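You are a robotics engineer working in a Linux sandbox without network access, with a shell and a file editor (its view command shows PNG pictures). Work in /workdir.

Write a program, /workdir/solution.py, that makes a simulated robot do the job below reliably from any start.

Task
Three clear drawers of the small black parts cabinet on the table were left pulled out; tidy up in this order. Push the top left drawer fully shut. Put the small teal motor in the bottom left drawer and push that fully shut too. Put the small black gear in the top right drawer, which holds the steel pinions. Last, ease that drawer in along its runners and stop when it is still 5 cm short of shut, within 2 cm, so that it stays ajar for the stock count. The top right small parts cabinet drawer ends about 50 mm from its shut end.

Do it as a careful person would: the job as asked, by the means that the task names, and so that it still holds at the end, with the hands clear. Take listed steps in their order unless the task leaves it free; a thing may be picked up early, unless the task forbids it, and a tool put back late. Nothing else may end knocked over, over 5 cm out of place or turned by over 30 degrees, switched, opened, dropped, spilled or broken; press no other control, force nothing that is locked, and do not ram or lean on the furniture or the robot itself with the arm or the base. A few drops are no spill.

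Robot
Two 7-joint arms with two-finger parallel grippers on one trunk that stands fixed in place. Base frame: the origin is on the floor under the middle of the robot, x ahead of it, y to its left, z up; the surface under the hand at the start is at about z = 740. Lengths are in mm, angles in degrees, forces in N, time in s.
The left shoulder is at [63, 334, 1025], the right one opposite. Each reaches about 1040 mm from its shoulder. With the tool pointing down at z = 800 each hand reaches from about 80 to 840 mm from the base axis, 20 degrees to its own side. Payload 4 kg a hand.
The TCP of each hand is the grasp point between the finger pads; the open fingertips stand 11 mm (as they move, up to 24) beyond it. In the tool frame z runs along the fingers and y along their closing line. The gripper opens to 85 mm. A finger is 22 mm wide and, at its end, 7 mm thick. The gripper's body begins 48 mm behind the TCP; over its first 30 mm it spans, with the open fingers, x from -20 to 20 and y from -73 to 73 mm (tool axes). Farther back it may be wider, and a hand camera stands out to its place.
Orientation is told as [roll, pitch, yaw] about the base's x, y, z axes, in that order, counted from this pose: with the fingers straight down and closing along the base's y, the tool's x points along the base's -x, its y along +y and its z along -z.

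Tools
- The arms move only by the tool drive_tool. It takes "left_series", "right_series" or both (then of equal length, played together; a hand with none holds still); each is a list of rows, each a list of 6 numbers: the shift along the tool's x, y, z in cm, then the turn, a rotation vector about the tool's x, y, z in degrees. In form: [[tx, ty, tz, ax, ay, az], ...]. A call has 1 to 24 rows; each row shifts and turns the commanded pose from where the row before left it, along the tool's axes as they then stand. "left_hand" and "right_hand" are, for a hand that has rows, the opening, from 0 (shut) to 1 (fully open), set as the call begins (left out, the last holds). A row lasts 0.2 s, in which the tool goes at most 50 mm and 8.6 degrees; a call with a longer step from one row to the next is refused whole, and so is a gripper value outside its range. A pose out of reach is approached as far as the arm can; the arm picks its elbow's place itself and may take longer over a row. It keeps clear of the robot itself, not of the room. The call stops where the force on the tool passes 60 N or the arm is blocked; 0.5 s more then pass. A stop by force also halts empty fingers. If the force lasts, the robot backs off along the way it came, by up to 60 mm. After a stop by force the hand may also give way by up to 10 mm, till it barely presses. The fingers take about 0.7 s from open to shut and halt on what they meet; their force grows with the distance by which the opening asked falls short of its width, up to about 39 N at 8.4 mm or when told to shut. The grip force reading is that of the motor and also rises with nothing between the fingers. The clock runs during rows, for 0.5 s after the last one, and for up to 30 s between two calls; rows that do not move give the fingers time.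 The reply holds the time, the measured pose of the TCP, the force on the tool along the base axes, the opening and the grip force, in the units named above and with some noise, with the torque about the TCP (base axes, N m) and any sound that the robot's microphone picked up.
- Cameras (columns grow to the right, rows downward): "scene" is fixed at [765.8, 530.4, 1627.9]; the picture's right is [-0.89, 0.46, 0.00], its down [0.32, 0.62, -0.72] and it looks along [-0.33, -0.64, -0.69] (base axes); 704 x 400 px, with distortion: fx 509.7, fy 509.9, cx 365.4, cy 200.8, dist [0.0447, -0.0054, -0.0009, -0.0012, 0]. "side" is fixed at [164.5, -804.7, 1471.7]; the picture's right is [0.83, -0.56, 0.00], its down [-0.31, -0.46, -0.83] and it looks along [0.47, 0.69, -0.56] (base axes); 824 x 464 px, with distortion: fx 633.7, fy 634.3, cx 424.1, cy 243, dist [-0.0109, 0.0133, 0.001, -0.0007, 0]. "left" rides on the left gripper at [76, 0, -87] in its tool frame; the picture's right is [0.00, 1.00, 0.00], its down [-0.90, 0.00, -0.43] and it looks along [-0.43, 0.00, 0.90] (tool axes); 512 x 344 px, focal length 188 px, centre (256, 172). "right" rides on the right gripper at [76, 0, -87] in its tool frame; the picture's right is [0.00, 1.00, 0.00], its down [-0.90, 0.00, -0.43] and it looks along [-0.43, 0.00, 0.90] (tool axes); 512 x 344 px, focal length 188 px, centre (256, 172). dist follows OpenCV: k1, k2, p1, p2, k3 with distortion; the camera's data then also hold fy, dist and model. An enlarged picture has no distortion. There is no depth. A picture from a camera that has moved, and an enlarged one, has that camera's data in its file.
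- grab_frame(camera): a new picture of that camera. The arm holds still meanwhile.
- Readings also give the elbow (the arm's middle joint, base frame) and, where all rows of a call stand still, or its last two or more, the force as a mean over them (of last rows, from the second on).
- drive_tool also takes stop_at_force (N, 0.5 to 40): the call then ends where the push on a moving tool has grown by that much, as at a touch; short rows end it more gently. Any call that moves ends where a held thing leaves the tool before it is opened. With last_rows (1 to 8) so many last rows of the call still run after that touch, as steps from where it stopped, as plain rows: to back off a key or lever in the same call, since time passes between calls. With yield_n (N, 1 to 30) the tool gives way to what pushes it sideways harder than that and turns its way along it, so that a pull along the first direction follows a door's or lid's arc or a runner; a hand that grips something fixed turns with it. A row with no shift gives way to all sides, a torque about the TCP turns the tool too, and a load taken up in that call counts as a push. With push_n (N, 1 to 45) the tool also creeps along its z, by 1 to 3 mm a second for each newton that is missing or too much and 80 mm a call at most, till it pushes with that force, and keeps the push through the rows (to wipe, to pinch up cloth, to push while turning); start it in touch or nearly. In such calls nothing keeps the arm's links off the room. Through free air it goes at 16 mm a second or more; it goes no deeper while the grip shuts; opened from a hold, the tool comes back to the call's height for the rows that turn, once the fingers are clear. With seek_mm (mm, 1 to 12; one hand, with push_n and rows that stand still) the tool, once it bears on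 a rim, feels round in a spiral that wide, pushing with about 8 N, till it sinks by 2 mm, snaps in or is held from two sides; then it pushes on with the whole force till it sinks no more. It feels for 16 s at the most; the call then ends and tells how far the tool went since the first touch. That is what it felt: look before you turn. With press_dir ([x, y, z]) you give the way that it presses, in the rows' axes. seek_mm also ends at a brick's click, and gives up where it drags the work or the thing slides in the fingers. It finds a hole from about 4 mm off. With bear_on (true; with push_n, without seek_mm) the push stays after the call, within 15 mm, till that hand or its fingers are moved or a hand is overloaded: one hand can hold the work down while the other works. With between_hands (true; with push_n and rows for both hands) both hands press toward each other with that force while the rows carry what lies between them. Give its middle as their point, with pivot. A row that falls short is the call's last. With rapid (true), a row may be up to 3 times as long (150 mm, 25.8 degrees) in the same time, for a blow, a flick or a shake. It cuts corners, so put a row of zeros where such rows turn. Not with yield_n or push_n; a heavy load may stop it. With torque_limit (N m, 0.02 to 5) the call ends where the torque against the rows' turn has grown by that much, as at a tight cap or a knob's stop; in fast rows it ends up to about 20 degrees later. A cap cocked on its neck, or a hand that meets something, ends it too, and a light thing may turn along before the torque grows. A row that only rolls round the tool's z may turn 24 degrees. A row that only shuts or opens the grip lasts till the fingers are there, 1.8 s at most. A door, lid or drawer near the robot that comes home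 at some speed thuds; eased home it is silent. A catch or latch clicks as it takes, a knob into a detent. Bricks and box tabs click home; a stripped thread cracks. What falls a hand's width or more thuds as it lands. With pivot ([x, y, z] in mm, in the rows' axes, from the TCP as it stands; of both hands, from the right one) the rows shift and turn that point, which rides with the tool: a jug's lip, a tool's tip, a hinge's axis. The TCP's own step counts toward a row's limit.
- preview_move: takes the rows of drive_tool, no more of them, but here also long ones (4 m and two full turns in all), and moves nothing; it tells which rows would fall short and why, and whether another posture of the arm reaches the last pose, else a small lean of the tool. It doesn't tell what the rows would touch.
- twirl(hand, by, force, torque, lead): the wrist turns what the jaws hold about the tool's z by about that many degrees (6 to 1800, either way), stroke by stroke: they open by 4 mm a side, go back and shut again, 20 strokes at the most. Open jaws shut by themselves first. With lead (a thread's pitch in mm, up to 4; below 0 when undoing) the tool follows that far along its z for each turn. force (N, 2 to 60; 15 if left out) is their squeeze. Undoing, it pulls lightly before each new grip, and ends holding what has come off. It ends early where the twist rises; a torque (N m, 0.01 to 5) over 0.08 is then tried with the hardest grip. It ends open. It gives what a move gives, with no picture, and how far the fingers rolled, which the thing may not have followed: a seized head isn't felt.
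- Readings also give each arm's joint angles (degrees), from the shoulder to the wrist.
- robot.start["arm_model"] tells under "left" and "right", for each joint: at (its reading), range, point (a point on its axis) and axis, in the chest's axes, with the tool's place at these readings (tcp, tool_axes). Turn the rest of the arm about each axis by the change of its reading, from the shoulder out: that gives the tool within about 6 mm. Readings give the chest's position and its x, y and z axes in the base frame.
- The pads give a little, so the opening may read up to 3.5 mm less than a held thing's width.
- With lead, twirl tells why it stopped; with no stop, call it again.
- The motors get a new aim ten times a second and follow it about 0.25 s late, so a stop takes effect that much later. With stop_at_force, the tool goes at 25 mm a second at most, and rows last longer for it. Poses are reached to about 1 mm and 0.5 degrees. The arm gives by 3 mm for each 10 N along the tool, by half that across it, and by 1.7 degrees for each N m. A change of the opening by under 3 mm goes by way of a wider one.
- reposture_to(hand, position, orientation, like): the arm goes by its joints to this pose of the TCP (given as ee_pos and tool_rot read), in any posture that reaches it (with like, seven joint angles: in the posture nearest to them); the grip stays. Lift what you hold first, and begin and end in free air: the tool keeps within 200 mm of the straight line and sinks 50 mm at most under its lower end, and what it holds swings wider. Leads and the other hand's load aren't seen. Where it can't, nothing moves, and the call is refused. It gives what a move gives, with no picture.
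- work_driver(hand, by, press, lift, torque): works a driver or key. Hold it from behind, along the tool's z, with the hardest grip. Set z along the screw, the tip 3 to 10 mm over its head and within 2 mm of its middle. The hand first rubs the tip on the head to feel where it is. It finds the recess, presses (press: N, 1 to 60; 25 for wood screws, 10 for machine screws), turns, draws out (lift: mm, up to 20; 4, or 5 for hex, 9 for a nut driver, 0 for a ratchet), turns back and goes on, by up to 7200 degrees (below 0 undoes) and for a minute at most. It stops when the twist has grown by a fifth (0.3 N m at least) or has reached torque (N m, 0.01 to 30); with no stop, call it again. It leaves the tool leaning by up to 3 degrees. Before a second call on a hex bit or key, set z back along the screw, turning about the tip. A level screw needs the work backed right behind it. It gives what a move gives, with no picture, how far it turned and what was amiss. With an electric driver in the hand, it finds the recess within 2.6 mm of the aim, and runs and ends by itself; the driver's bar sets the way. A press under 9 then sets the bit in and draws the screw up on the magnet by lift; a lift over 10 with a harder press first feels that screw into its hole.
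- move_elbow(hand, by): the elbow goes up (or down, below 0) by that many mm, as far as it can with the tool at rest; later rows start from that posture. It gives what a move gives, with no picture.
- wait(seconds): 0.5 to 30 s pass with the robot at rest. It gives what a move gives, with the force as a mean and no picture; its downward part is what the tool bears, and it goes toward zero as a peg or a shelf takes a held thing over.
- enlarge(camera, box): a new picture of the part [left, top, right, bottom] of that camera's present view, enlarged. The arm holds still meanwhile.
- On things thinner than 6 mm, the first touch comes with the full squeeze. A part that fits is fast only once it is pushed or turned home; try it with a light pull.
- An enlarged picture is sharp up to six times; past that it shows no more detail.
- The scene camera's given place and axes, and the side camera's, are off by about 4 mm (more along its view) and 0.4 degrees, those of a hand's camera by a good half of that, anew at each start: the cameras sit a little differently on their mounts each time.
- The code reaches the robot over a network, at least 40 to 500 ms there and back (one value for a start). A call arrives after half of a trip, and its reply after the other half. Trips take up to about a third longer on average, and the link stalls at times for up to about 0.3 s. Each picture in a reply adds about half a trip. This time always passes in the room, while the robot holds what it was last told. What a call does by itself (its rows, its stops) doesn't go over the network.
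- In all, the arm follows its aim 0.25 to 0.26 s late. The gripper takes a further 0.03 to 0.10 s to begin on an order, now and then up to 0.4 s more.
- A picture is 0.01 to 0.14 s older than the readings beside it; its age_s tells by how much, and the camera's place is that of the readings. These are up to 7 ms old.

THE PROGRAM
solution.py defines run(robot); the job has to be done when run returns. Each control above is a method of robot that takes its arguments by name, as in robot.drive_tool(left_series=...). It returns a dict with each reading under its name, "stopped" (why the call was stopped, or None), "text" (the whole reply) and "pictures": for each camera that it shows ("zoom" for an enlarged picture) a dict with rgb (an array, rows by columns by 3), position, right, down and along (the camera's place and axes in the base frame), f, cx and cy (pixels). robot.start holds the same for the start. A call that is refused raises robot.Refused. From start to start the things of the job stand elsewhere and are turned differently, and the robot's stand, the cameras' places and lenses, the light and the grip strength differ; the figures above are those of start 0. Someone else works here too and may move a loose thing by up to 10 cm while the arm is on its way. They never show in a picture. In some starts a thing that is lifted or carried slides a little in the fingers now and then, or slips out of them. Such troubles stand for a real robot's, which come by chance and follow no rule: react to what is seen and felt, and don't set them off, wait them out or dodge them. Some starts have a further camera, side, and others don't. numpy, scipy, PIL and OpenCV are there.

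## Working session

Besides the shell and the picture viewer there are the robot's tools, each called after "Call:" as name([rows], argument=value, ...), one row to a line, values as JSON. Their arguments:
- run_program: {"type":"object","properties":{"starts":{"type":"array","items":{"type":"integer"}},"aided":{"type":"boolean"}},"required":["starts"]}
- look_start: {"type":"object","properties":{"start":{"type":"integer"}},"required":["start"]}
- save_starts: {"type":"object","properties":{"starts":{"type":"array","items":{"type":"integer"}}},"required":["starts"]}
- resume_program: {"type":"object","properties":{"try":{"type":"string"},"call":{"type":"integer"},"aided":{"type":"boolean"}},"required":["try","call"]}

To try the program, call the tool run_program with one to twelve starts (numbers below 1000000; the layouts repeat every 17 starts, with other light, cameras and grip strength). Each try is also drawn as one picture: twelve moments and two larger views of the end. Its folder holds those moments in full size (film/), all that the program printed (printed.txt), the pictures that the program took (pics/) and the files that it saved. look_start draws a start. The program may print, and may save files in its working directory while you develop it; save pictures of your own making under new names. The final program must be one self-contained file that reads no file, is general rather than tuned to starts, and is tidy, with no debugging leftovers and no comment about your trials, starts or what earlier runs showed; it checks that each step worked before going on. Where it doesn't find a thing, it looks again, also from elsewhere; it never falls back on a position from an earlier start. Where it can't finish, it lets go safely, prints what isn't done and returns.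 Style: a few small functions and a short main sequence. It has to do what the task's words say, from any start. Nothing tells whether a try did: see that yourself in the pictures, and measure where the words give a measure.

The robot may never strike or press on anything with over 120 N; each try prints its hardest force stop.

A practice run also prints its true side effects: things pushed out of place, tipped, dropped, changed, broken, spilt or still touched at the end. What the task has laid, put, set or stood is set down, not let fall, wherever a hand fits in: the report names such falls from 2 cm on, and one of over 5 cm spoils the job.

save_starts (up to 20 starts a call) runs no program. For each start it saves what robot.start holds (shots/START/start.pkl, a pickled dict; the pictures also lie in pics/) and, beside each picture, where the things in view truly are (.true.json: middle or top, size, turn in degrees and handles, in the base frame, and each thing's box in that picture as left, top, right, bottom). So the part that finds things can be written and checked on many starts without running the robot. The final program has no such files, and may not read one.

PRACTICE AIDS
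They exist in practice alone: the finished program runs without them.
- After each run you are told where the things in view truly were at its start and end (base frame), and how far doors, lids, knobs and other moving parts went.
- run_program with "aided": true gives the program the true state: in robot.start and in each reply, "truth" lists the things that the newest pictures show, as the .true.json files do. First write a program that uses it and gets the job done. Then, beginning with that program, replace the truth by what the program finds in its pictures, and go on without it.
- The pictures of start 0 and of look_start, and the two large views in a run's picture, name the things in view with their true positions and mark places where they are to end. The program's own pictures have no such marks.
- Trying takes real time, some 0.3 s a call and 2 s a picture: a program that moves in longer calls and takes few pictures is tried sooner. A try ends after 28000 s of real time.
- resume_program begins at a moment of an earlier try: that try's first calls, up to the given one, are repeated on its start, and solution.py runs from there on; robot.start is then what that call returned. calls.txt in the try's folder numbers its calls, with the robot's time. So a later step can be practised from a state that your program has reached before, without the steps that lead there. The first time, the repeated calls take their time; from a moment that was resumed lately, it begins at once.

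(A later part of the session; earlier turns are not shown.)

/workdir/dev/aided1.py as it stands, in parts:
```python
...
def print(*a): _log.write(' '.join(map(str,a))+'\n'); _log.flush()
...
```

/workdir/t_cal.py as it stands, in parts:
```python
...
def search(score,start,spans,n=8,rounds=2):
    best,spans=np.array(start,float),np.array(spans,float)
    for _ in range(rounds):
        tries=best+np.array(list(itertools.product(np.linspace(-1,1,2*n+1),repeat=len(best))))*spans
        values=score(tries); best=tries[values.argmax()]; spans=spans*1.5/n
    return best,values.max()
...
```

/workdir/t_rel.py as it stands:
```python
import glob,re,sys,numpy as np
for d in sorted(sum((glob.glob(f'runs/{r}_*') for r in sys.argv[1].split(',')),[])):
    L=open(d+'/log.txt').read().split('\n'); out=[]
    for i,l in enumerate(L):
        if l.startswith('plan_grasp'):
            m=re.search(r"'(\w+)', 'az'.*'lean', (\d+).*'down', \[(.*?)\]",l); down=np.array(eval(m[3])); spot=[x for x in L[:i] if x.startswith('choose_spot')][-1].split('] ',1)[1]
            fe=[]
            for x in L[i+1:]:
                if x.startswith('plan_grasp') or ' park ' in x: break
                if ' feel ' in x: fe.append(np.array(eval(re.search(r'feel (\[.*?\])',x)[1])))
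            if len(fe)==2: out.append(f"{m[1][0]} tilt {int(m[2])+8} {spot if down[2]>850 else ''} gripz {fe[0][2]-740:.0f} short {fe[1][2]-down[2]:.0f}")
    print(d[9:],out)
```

Call:
run_program(starts=[2052,2035,2018,148,199,165,182,216], aided=true)

```text
start 2052: the program ran to its end; ended at 310 s after 163 calls; force stops 0; side effects: none; picture: runs/038_start2052/film.png
truly, at the start (base frame, mm): top left small parts cabinet drawer middle [920.0, 77.0, 925.0], slid to 80.0 (shut 0.0, open 117.0); spare motor middle [455.0, 145.0, 756.0], turned -154.0 degrees; bottom left small parts cabinet drawer inside top [892.0, 77.0, 752.0], turned -90.0 degrees; bottom left small parts cabinet drawer middle [890.0, 77.0, 770.0], slid to 110.0 (shut 0.0, open 117.0); small spur gear middle [557.0, 259.0, 746.0], turned 88.0 degrees; top right small parts cabinet drawer inside top [891.0, -37.0, 906.0], turned -90.0 degrees; top right small parts cabinet drawer middle [890.0, -37.0, 925.0], slid to 110.0 (shut 0.0, open 117.0)
truly, at the end (base frame, mm): top left small parts cabinet drawer middle [1000.0, 77.0, 925.0], slid to -0.0 (shut 0.0, open 117.0); spare motor middle [984.0, 81.0, 768.0], turned -109.0 degrees; bottom left small parts cabinet drawer middle [1000.0, 77.0, 770.0], slid to -0.0 (shut 0.0, open 117.0); small spur gear middle [968.0, -48.0, 913.0], turned 55.0 degrees; top right small parts cabinet drawer inside top [951.0, -37.0, 906.0], turned -90.0 degrees; top right small parts cabinet drawer middle [950.0, -37.0, 925.0], slid to 50.4 (shut 0.0, open 117.0)
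truly, parts that move: top left small parts cabinet drawer slides from 0 (shut) to 117 (open) mm: 80 at the start, -0 to 80 on the way, -0 at the end; bottom left small parts cabinet drawer slides from 0 (shut) to 117 (open) mm: 110 at the start, -0 to 110 on the way, -0 at the end; top right small parts cabinet drawer slides from 0 (shut) to 117 (open) mm: 110 at the start, 50.4 to 110.5 on the way, 50.4 at the end; parts scale tare button slides from 0 (shut) to 2 (open) mm: -0 at the start, -0 to -0 on the way, -0 at the end; middle left small parts cabinet drawer slides from 0 (shut) to 117 (open) mm: 0 at the start, 0 to 0 on the way, 0 at the end; middle right small parts cabinet drawer slides from 0 (shut) to 117 (open) mm: 0 at the start, 0 to 0 on the way, 0 at the end
Done; the top right drawer is open by 50 mm.

start 2035: the program ran to its end; ended at 270 s after 162 calls; force stops 0; side effects: none; picture: runs/038_start2035/film.png
truly, at the start (base frame, mm): top left small parts cabinet drawer middle [920.0, 77.0, 925.0], slid to 80.0 (shut 0.0, open 117.0); spare motor middle [455.0, 145.0, 756.0], turned -154.0 degrees; bottom left small parts cabinet drawer inside top [892.0, 77.0, 752.0], turned -90.0 degrees; bottom left small parts cabinet drawer middle [890.0, 77.0, 770.0], slid to 110.0 (shut 0.0, open 117.0); small spur gear middle [557.0, 259.0, 746.0], turned 88.0 degrees; top right small parts cabinet drawer middle [890.0, -37.0, 925.0], slid to 110.0 (shut 0.0, open 117.0)
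truly, at the end (base frame, mm): top left small parts cabinet drawer middle [1000.0, 77.0, 925.0], slid to -0.0 (shut 0.0, open 117.0); spare motor middle [982.0, 81.0, 768.0], turned -107.0 degrees; bottom left small parts cabinet drawer middle [1000.0, 77.0, 770.0], slid to -0.0 (shut 0.0, open 117.0); small spur gear middle [969.0, -46.0, 913.0], turned 53.0 degrees; top right small parts cabinet drawer inside top [951.0, -37.0, 906.0], turned -90.0 degrees; top right small parts cabinet drawer middle [949.0, -37.0, 925.0], slid to 50.7 (shut 0.0, open 117.0)
truly, parts that move: top left small parts cabinet drawer slides from 0 (shut) to 117 (open) mm: 80 at the start, -0 to 80 on the way, -0 at the end; bottom left small parts cabinet drawer slides from 0 (shut) to 117 (open) mm: 110 at the start, -0 to 110.1 on the way, -0 at the end; top right small parts cabinet drawer slides from 0 (shut) to 117 (open) mm: 110 at the start, 50.7 to 112.1 on the way, 50.7 at the end; parts scale tare button slides from 0 (shut) to 2 (open) mm: -0 at the start, -0 to -0 on the way, -0 at the end; middle left small parts cabinet drawer slides from 0 (shut) to 117 (open) mm: 0 at the start, 0 to 0 on the way, 0 at the end; middle right small parts cabinet drawer slides from 0 (shut) to 117 (open) mm: 0 at the start, 0 to 0 on the way, 0 at the end
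Done; the top right drawer is open by 51 mm.

start 2018: the program ran to its end; ended at 339 s after 163 calls; force stops 0; side effects: none; picture: runs/038_start2018/film.png
truly, at the start (base frame, mm): top left small parts cabinet drawer middle [920.0, 77.0, 925.0], slid to 80.0 (shut 0.0, open 117.0); spare motor middle [455.0, 145.0, 756.0], turned -154.0 degrees; bottom left small parts cabinet drawer inside top [892.0, 77.0, 752.0], turned -90.0 degrees; bottom left small parts cabinet drawer middle [890.0, 77.0, 770.0], slid to 110.0 (shut 0.0, open 117.0); small spur gear middle [557.0, 259.0, 746.0], turned 88.0 degrees; top right small parts cabinet drawer inside top [891.0, -37.0, 906.0], turned -90.0 degrees; top right small parts cabinet drawer middle [890.0, -37.0, 925.0], slid to 110.0 (shut 0.0, open 117.0)
truly, at the end (base frame, mm): top left small parts cabinet drawer middle [1000.0, 77.0, 925.0], slid to -0.0 (shut 0.0, open 117.0); spare motor middle [981.0, 79.0, 768.0], turned -108.0 degrees; bottom left small parts cabinet drawer inside top [1002.0, 77.0, 752.0], turned -90.0 degrees; bottom left small parts cabinet drawer middle [1000.0, 77.0, 770.0], slid to -0.0 (shut 0.0, open 117.0); small spur gear middle [970.0, -50.0, 913.0], turned 53.0 degrees; top right small parts cabinet drawer inside top [952.0, -37.0, 906.0], turned -90.0 degrees; top right small parts cabinet drawer middle [950.0, -37.0, 925.0], slid to 49.7 (shut 0.0, open 117.0)
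truly, parts that move: top left small parts cabinet drawer slides from 0 (shut) to 117 (open) mm: 80 at the start, -0 to 80 on the way, -0 at the end; bottom left small parts cabinet drawer slides from 0 (shut) to 117 (open) mm: 110 at the start, -0 to 110 on the way, -0 at the end; top right small parts cabinet drawer slides from 0 (shut) to 117 (open) mm: 110 at the start, 49.7 to 114.9 on the way, 49.7 at the end; parts scale tare button slides from 0 (shut) to 2 (open) mm: -0 at the start, -0 to -0 on the way, -0 at the end; middle left small parts cabinet drawer slides from 0 (shut) to 117 (open) mm: 0 at the start, 0 to 0 on the way, 0 at the end; middle right small parts cabinet drawer slides from 0 (shut) to 117 (open) mm: 0 at the start, 0 to 0 on the way, 0 at the end
Done; the top right drawer is open by 52 mm.

start 148: the program ran to its end; ended at 270 s after 163 calls; force stops 0; side effects: none; picture: runs/038_start148/film.png
truly, at the start (base frame, mm): top left small parts cabinet drawer middle [920.0, 77.0, 925.0], slid to 80.0 (shut 0.0, open 117.0); spare motor middle [455.0, 145.0, 756.0], turned -154.0 degrees; bottom left small parts cabinet drawer inside top [892.0, 77.0, 752.0], turned -90.0 degrees; bottom left small parts cabinet drawer middle [890.0, 77.0, 770.0], slid to 110.0 (shut 0.0, open 117.0); small spur gear middle [557.0, 259.0, 746.0], turned 88.0 degrees; top right small parts cabinet drawer inside top [891.0, -37.0, 906.0], turned -90.0 degrees; top right small parts cabinet drawer middle [890.0, -37.0, 925.0], slid to 110.0 (shut 0.0, open 117.0)
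truly, at the end (base frame, mm): top left small parts cabinet drawer middle [1000.0, 77.0, 925.0], slid to -0.0 (shut 0.0, open 117.0); spare motor middle [980.0, 82.0, 768.0], turned -108.0 degrees; bottom left small parts cabinet drawer middle [1000.0, 77.0, 770.0], slid to -0.0 (shut 0.0, open 117.0); small spur gear middle [972.0, -48.0, 913.0], turned 54.0 degrees; top right small parts cabinet drawer inside top [952.0, -37.0, 906.0], turned -90.0 degrees; top right small parts cabinet drawer middle [951.0, -37.0, 925.0], slid to 49.3 (shut 0.0, open 117.0)
truly, parts that move: top left small parts cabinet drawer slides from 0 (shut) to 117 (open) mm: 80 at the start, -0 to 80 on the way, -0 at the end; bottom left small parts cabinet drawer slides from 0 (shut) to 117 (open) mm: 110 at the start, -0 to 110 on the way, -0 at the end; top right small parts cabinet drawer slides from 0 (shut) to 117 (open) mm: 110 at the start, 49.3 to 112 on the way, 49.3 at the end; parts scale tare button slides from 0 (shut) to 2 (open) mm: -0 at the start, -0 to -0 on the way, -0 at the end; middle left small parts cabinet drawer slides from 0 (shut) to 117 (open) mm: 0 at the start, 0 to 0 on the way, 0 at the end; middle right small parts cabinet drawer slides from 0 (shut) to 117 (open) mm: 0 at the start, 0 to 0 on the way, 0 at the end
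Done; the top right drawer is open by 50 mm.

start 199: the program ran to its end; ended at 304 s after 163 calls; force stops 0; side effects: none; picture: runs/038_start199/film.png
truly, at the start (base frame, mm): top left small parts cabinet drawer middle [920.0, 77.0, 925.0], slid to 80.0 (shut 0.0, open 117.0); spare motor middle [455.0, 145.0, 756.0], turned -154.0 degrees; bottom left small parts cabinet drawer inside top [892.0, 77.0, 752.0], turned -90.0 degrees; bottom left small parts cabinet drawer middle [890.0, 77.0, 770.0], slid to 110.0 (shut 0.0, open 117.0); small spur gear middle [557.0, 259.0, 746.0], turned 88.0 degrees; top right small parts cabinet drawer inside top [891.0, -37.0, 906.0], turned -90.0 degrees; top right small parts cabinet drawer middle [890.0, -37.0, 925.0], slid to 110.0 (shut 0.0, open 117.0)
truly, at the end (base frame, mm): top left small parts cabinet drawer middle [1000.0, 77.0, 925.0], slid to -0.0 (shut 0.0, open 117.0); spare motor middle [981.0, 79.0, 768.0], turned -108.0 degrees; bottom left small parts cabinet drawer middle [1000.0, 77.0, 770.0], slid to -0.0 (shut 0.0, open 117.0); small spur gear middle [966.0, -50.0, 913.0], turned 53.0 degrees; top right small parts cabinet drawer inside top [949.0, -37.0, 906.0], turned -90.0 degrees; top right small parts cabinet drawer middle [947.0, -37.0, 925.0], slid to 52.5 (shut 0.0, open 117.0)
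truly, parts that move: top left small parts cabinet drawer slides from 0 (shut) to 117 (open) mm: 80 at the start, -0 to 80 on the way, -0 at the end; bottom left small parts cabinet drawer slides from 0 (shut) to 117 (open) mm: 110 at the start, -0 to 110 on the way, -0 at the end; top right small parts cabinet drawer slides from 0 (shut) to 117 (open) mm: 110 at the start, 52.5 to 111.4 on the way, 52.5 at the end; parts scale tare button slides from 0 (shut) to 2 (open) mm: -0 at the start, -0 to -0 on the way, -0 at the end; middle left small parts cabinet drawer slides from 0 (shut) to 117 (open) mm: 0 at the start, 0 to 0 on the way, 0 at the end
Done; the top right drawer is open by 54 mm.

start 165: the program ran to its end; ended at 280 s after 162 calls; force stops 0; side effects: none; picture: runs/038_start165/film.png
truly, at the start (base frame, mm): top left small parts cabinet drawer middle [920.0, 77.0, 925.0], slid to 80.0 (shut 0.0, open 117.0); spare motor middle [455.0, 145.0, 756.0], turned -154.0 degrees; bottom left small parts cabinet drawer inside top [892.0, 77.0, 752.0], turned -90.0 degrees; bottom left small parts cabinet drawer middle [890.0, 77.0, 770.0], slid to 110.0 (shut 0.0, open 117.0); small spur gear middle [557.0, 259.0, 746.0], turned 88.0 degrees; top right small parts cabinet drawer inside top [891.0, -37.0, 906.0], turned -90.0 degrees; top right small parts cabinet drawer middle [890.0, -37.0, 925.0], slid to 110.0 (shut 0.0, open 117.0)
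truly, at the end (base frame, mm): top left small parts cabinet drawer middle [1000.0, 77.0, 925.0], slid to -0.0 (shut 0.0, open 117.0); spare motor middle [980.0, 81.0, 768.0], turned -108.0 degrees; bottom left small parts cabinet drawer middle [1000.0, 77.0, 770.0], slid to -0.0 (shut 0.0, open 117.0); small spur gear middle [967.0, -48.0, 913.0], turned 55.0 degrees; top right small parts cabinet drawer inside top [952.0, -37.0, 906.0], turned -90.0 degrees; top right small parts cabinet drawer middle [951.0, -37.0, 925.0], slid to 49.3 (shut 0.0, open 117.0)
truly, parts that move: top left small parts cabinet drawer slides from 0 (shut) to 117 (open) mm: 80 at the start, -0 to 80 on the way, -0 at the end; bottom left small parts cabinet drawer slides from 0 (shut) to 117 (open) mm: 110 at the start, -0 to 110.1 on the way, -0 at the end; top right small parts cabinet drawer slides from 0 (shut) to 117 (open) mm: 110 at the start, 49.3 to 112.2 on the way, 49.3 at the end; parts scale tare button slides from 0 (shut) to 2 (open) mm: -0 at the start, -0 to -0 on the way, -0 at the end; middle left small parts cabinet drawer slides from 0 (shut) to 117 (open) mm: 0 at the start, 0 to 0 on the way, 0 at the end; middle right small parts cabinet drawer slides from 0 (shut) to 117 (open) mm: 0 at the start, 0 to 0 on the way, 0 at the end
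Done; the top right drawer is open by 50 mm.

start 182: the program ran to its end; ended at 298 s after 230 calls; force stops 0; side effects: gear on the floor; picture: runs/038_start182/film.png
truly, at the start (base frame, mm): top left small parts cabinet drawer middle [920.0, 77.0, 925.0], slid to 80.0 (shut 0.0, open 117.0); spare motor middle [455.0, 145.0, 756.0], turned -154.0 degrees; bottom left small parts cabinet drawer inside top [891.0, 77.0, 752.0], turned -90.0 degrees; bottom left small parts cabinet drawer middle [890.0, 77.0, 770.0], slid to 110.0 (shut 0.0, open 117.0); small spur gear middle [557.0, 259.0, 746.0], turned 88.0 degrees; top right small parts cabinet drawer inside top [891.0, -37.0, 906.0], turned -90.0 degrees; top right small parts cabinet drawer middle [890.0, -37.0, 925.0], slid to 110.0 (shut 0.0, open 117.0)
truly, at the end (base frame, mm): top left small parts cabinet drawer middle [1000.0, 77.0, 925.0], slid to -0.0 (shut 0.0, open 117.0); spare motor middle [983.0, 79.0, 768.0], turned -107.0 degrees; bottom left small parts cabinet drawer middle [1000.0, 77.0, 770.0], slid to -0.0 (shut 0.0, open 117.0); small spur gear middle [1070.0, -844.0, 6.0], turned -19.0 degrees; top right small parts cabinet drawer inside top [891.0, -37.0, 906.0], turned -90.0 degrees; top right small parts cabinet drawer middle [890.0, -37.0, 925.0], slid to 110.0 (shut 0.0, open 117.0)
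truly, parts that move: top left small parts cabinet drawer slides from 0 (shut) to 117 (open) mm: 80 at the start, -0 to 80 on the way, -0 at the end; bottom left small parts cabinet drawer slides from 0 (shut) to 117 (open) mm: 110 at the start, -0 to 110 on the way, -0 at the end; top right small parts cabinet drawer slides from 0 (shut) to 117 (open) mm: 110 at the start, 110 to 110 on the way, 110 at the end; parts scale tare button slides from 0 (shut) to 2 (open) mm: -0 at the start, -0 to -0 on the way, -0 at the end; middle left small parts cabinet drawer slides from 0 (shut) to 117 (open) mm: 0 at the start, 0 to 0 on the way, 0 at the end; top tool cabinet drawer slides from 0 (shut) to 375 (open) mm: 0 at the start, 0 to 0 on the way, 0 at the end
Stopped: the gear can't be found. Not done: put the gear in the top right drawer; leave the top right drawer ajar

start 216: the program ran to its end; ended at 276 s after 163 calls; force stops 0; side effects: none; picture: runs/038_start216/film.png
truly, at the start (base frame, mm): top left small parts cabinet drawer middle [920.0, 77.0, 925.0], slid to 80.0 (shut 0.0, open 117.0); spare motor middle [455.0, 145.0, 756.0], turned -154.0 degrees; bottom left small parts cabinet drawer inside top [892.0, 77.0, 752.0], turned -90.0 degrees; bottom left small parts cabinet drawer middle [890.0, 77.0, 770.0], slid to 110.0 (shut 0.0, open 117.0); small spur gear middle [557.0, 259.0, 746.0], turned 88.0 degrees; top right small parts cabinet drawer inside top [891.0, -37.0, 906.0], turned -90.0 degrees; top right small parts cabinet drawer middle [890.0, -37.0, 925.0], slid to 110.0 (shut 0.0, open 117.0)
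truly, at the end (base frame, mm): top left small parts cabinet drawer middle [1000.0, 77.0, 925.0], slid to -0.0 (shut 0.0, open 117.0); spare motor middle [980.0, 81.0, 768.0], turned -107.0 degrees; bottom left small parts cabinet drawer middle [1000.0, 77.0, 770.0], slid to -0.0 (shut 0.0, open 117.0); small spur gear middle [966.0, -49.0, 913.0], turned 53.0 degrees; top right small parts cabinet drawer inside top [951.0, -37.0, 906.0], turned -90.0 degrees; top right small parts cabinet drawer middle [949.0, -37.0, 925.0], slid to 50.8 (shut 0.0, open 117.0)
truly, parts that move: top left small parts cabinet drawer slides from 0 (shut) to 117 (open) mm: 80 at the start, -0 to 80 on the way, -0 at the end; bottom left small parts cabinet drawer slides from 0 (shut) to 117 (open) mm: 110 at the start, -0 to 110 on the way, -0 at the end; top right small parts cabinet drawer slides from 0 (shut) to 117 (open) mm: 110 at the start, 50.8 to 112.6 on the way, 50.8 at the end; parts scale tare button slides from 0 (shut) to 2 (open) mm: -0 at the start, -0 to -0 on the way, -0 at the end; middle left small parts cabinet drawer slides from 0 (shut) to 117 (open) mm: 0 at the start, 0 to 0 on the way, 0 at the end; middle right small parts cabinet drawer slides from 0 (shut) to 117 (open) mm: 0 at the start, 0 to 0 on the way, 0 at the end
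Done; the top right drawer is open by 52 mm.
```

```bash
cd /workdir; cp dev/main.py dev/main_v10.py; cp dev/main_v9.py solution.py; python3 t_rel.py 038; awk '/plan_grasp/{n++} n==2' runs/038_start182/log.txt | cut -c1-260 | head -24
```

```text
start148 ['l tilt 28  gripz 18 short 12', 'r tilt 39 [-17.0, -13.0] gripz 10 short 14']
start165 ['l tilt 28  gripz 17 short 9', 'r tilt 39 [-20.0, -13.0] gripz 11 short 14']
start182 ['l tilt 28  gripz 19 short 9']
start199 ['l tilt 28  gripz 18 short 9', 'r tilt 39 [-17.0, -13.0] gripz 10 short 14']
start2018 ['l tilt 28  gripz 18 short 10', 'r tilt 39 [-20.0, -13.0] gripz 9 short 13']
start2035 ['l tilt 28  gripz 18 short 9', 'r tilt 39 [-16.0, -13.0] gripz 9 short 15']
start2052 ['l tilt 28  gripz 17 short 9', 'r tilt 39 [-17.0, -13.0] gripz 9 short 14']
start216 ['l tilt 28  gripz 19 short 9', 'r tilt 39 [-16.0, -13.0] gripz 10 short 14']
plan_grasp[#117 1.1s] ('right', 'az', 50, 'lean', 31, 'tilt', 15, 'down', [909.3, -46.5, 915.8], 'legs', 5)
  #118 t=208.4 r go [557.6, 261.8, 968.3] gap 85.2 j [42, 46, -19, 57, 19, 48, -10] elb 1316  
  #119 t=210.4 r grip [556.8, 262.4, 966.9] gap 56.3 j [42, 46, -19, 57, 19, 48, -10] elb 1315  
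  #120 t=211.8 r go [555.1, 261.2, 825.0] gap 56.3 j [43, 54, -14, 70, 22, 27, -15] elb 1276  
recognise[#122 0.0s] ('gear', 'near', [556.0, 262.0, 740.0], 'YES', [555.5, 258.5, 740.0], 6.0, 1.59, ([557.0, 259.0, 746.0], 88.0, 0))
  #123 t=213.4 r go [555.0, 258.9, 803.7] gap 56.3 j [43, 55, -13, 71, 23, 25, -15] elb 1265  
  #124 t=216.9 r feel [554.7, 257.8, 748.3] gap 56.3 j [45, 60, -10, 72, 23, 19, -17] elb 1238  
recognise[#126 0.0s] ('gear', 'near', [556.0, 258.0, 740.0], 'YES', [555.5, 259.0, 740.0], -4.0, 1.15, ([557.0, 259.0, 746.0], 88.0, 0))
  #127 t=218.5 r grip [555.0, 258.2, 749.0] gap 39.7 j [45, 60, -10, 72, 23, 19, -17] elb 1238  
  #128 t=220.2 r go [555.6, 258.2, 829.8] gap 39.7 j [43, 53, -14, 69, 21, 28, -14] elb 1279  
  #129 t=224.8 r go [708.2, -32.3, 1007.1] gap 0.0 j [40, 35, 8, 74, 29, 44, -32] elb 1364 stopped in row 17 (right hand): the held thing left the tool thud
SETBACK the right hand did not get there (stopped in row 17 (right hand): the held thing left the tool; the commanded pose is now the measured one)
  #130 t=226.2 r go [708.3, -32.8, 1130.5] gap 0.0 j [38, 33, 4, 56, 24, 62, -21] elb 1378  thud, thud, thud
  #131 t=227.9 r grip [708.2, -32.5, 1130.6] gap 85.2 j [38, 33, 4, 56, 24, 62, -21] elb 1378  
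  #132 t=231.2 r park [380.0, -370.6, 1227.3] gap 85.2 j [-1, 4, 7, 65, 0, 111, 8] elb 1446  
  #134 t=235.0 r go [778.0, -32.9, 1045.8] gap 85.2 j [31, 40, 0, 60, 27, 46, -44] elb 1349  
  #137 t=237.5 r go [777.9, -31.2, 1129.4] gap 85.2 j [30, 39, -2, 46, 24, 60, -37] elb 1350  
  #138 t=238.3 r grip [777.8, -31.3, 1129.8] gap 85.2 j [30, 39, -2, 46, 24, 60, -37] elb 1349  
  #139 t=241.8 r park [379.6, -370.1, 1226.4] gap 85.2 j [-7, 4, 0, 65, 0, 111, 7] elb 1444  
recognise[#139 0.1s] ('gear', 'near', [877.0, -35.0, 906.0], 'no', [877.0, -35.0, 906.5], 0.0, 0.0, ([1070.0, -844.0, 6.0], -19.0, 180))
recognise[#141 0.0s] ('gear', 'near', [366.0, -298.0, 740.0], 'no', [365.5, -297.5, 740.0], 0.0, 0.0, ([1070.0, -844.0, 6.0], -19.0, 180))
recognise[#142 0.0s] ('gear', 'near', [178.0, 440.0, 740.0], 'no', [177.5, 440.5, 740.0], 0.0, 0.0, ([1070.0, -844.0, 6.0], -19.0, 180))
recognise[#143 0.0s] ('gear', 'near', [324.0, 198.0, 740.0], 'no', [324.0, 198.0, 740.0], 0.0, 0.0, ([1070.0, -844.0, 6.0], -19.0, 180))
recognise[#144 0.0s] ('gear', 'near', [540.0, 5.0, 740.0], 'no', [540.5, 5.0, 740.0], 0.0, 0.0, ([1070.0, -844.0, 6.0], -19.0, 180))
```

View /workdir/runs/038_start182/film.png

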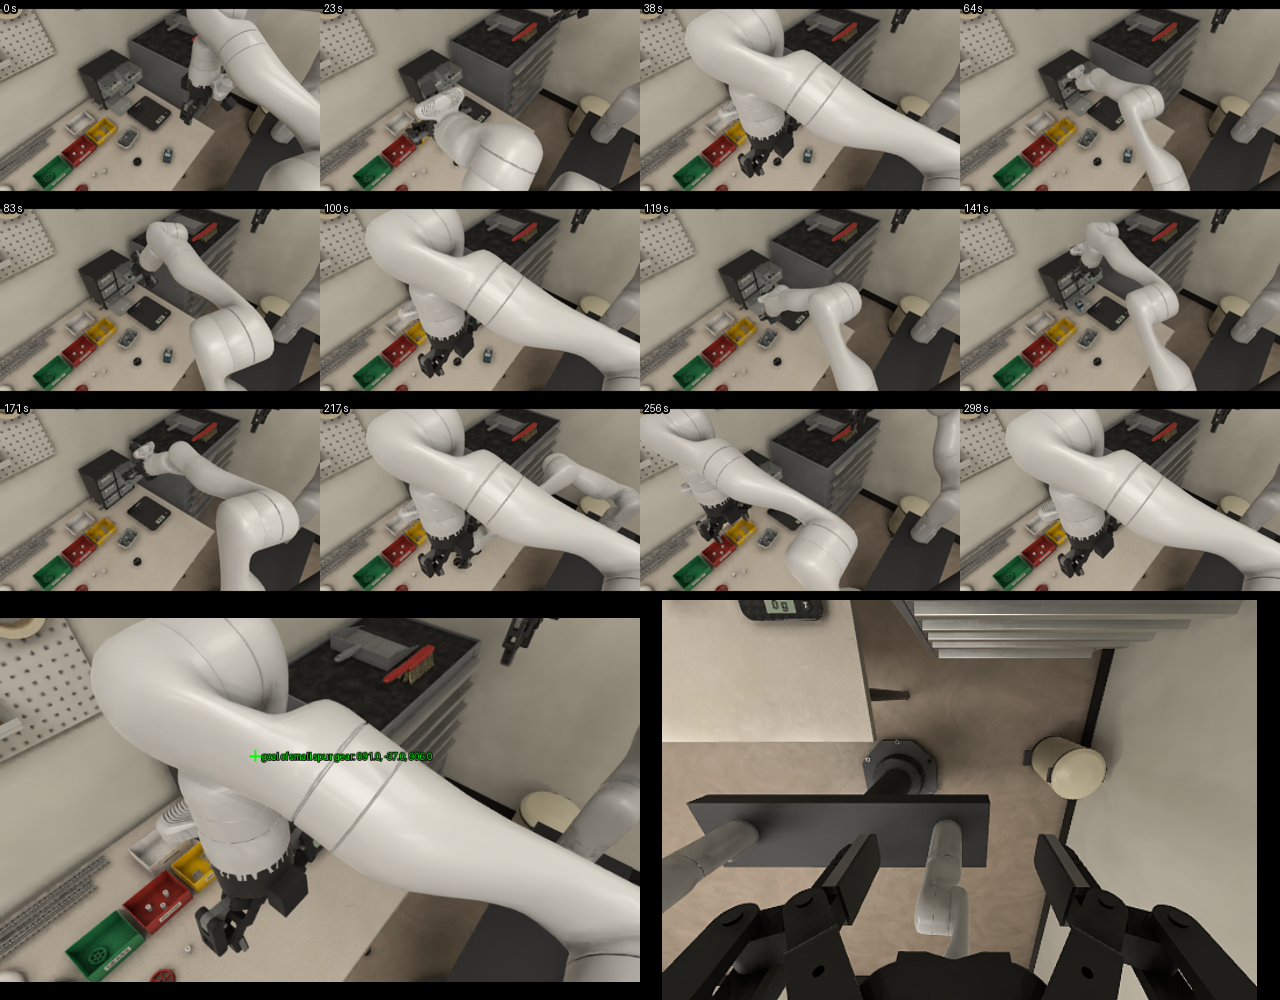

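```bash
cd /workdir; cat > t_slips.py <<'E'
import glob,re,collections,os
C=collections.Counter(); S=[]
for d in sorted(glob.glob('runs/*_start*')):
    if not os.path.exists(d+'/log.txt'): continue
    src=open(d+'/solution.py').read()
    if 'inject' in src.lower(): continue
    L=open(d+'/log.txt').read().split('\n')
    for i,l in enumerate(L):
        if not l.startswith('plan_grasp'): continue
        m=re.search(r"'lean', (\d+).*'down', \[(.*?)\]",l)
        if not m: continue
        th='gear' if eval(m[2])[2]>850 else 'motor'; lean=int(m[1]); seg=[]
        for x in L[i+1:]:
            if x.startswith('plan_grasp') or ' park ' in x: break
            seg.append(x)
        if not any(re.search(r'grip .* gap (3\d|4[01])\.',x) for x in seg): continue
        C[th,lean]+=1
        lost=[x for x in seg if 'left the tool' in x and x.startswith('  #')] or [x for x in seg if 'slipped out' in x]
        if lost:
            p=re.search(r'\[(.*?)\]',lost[0]); ok='Done' in open(d+'/printed.txt').read()
            S.append((th,lean,d[5:],p and [round(v) for v in eval(p[1])],ok))
for k in sorted(C): print(k,C[k],'lost',sum(s[:2]==k for s in S))
for s in sorted(S): print(*s)
E
python3 t_slips.py
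```

```text
('gear', 16) 33 lost 2
('gear', 25) 7 lost 0
('gear', 31) 8 lost 1
('gear', 34) 4 lost 0
('motor', 20) 46 lost 1
('motor', 23) 5 lost 1
('motor', 26) 1 lost 0
gear 16 024_start113 [396, -49, 856] True
gear 16 024_start134 [613, -263, 962] True
gear 31 038_start182 [708, -32, 1007] False
motor 20 025_start141 [339, 413, 840] True
motor 23 024_start129 [396, 147, 839] True
```

```bash
cd /workdir; ls runs | cut -c1-3 | uniq -c | awk '{printf "%s:%s ",$2,$1}'; echo; for d in runs/*_start*; do [ -f $d/log.txt ] || continue; grep -qi inject $d/solution.py && continue; grep -h "^  #.*left the tool" $d/log.txt | while read l; do n=$(echo "$l" | grep -o "#[0-9]*" | head -1); echo "${d:5} $n $(echo "$l" | grep -o "[lr] go \[[^]]*\]\|[lr] feel \[[^]]*\]" | head -1) $(echo "$l" | grep -o "row [0-9]*") $(tail -1 $d/printed.txt | cut -c1-45)"; done; done
```

```text
014:12 015:5 016:1 017:6 018:6 019:1 020:1 021:1 022:12 024:4 025:12 030:12 031:12 032:12 033:3 034:1 035:1 036:1 037:1 038:8 
024_start113 #128 l go [396.1, -49.0, 855.9] row 9 Done; the top right drawer is open by 50 mm.
024_start129 #93 l go [395.9, 146.9, 839.3] row 1 Done; the top right drawer is open by 52 mm.
024_start134 #128 r go [613.1, -263.0, 961.6] row 15 Done; the top right drawer is open by 51 mm.
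025_start141 #110 l go [339.0, 412.8, 839.5] row 3 Done; the top right drawer is open by 52 mm.
038_start182 #129 r go [708.2, -32.3, 1007.1] row 17 Stopped: the gear can't be found. Not done: p
```

```bash
cd /workdir; cp dev/main_v10.py solution.py; cmp solution.py dev/main.py && grep -nE "open\(|truth|pickle|import " solution.py; wc -l solution.py
```

```text
7:from collections import namedtuple
8:from functools import partial
9:from itertools import combinations, product, starmap
11:import cv2
12:import numpy as np
13:from scipy.spatial.transform import Rotation
772 solution.py
```

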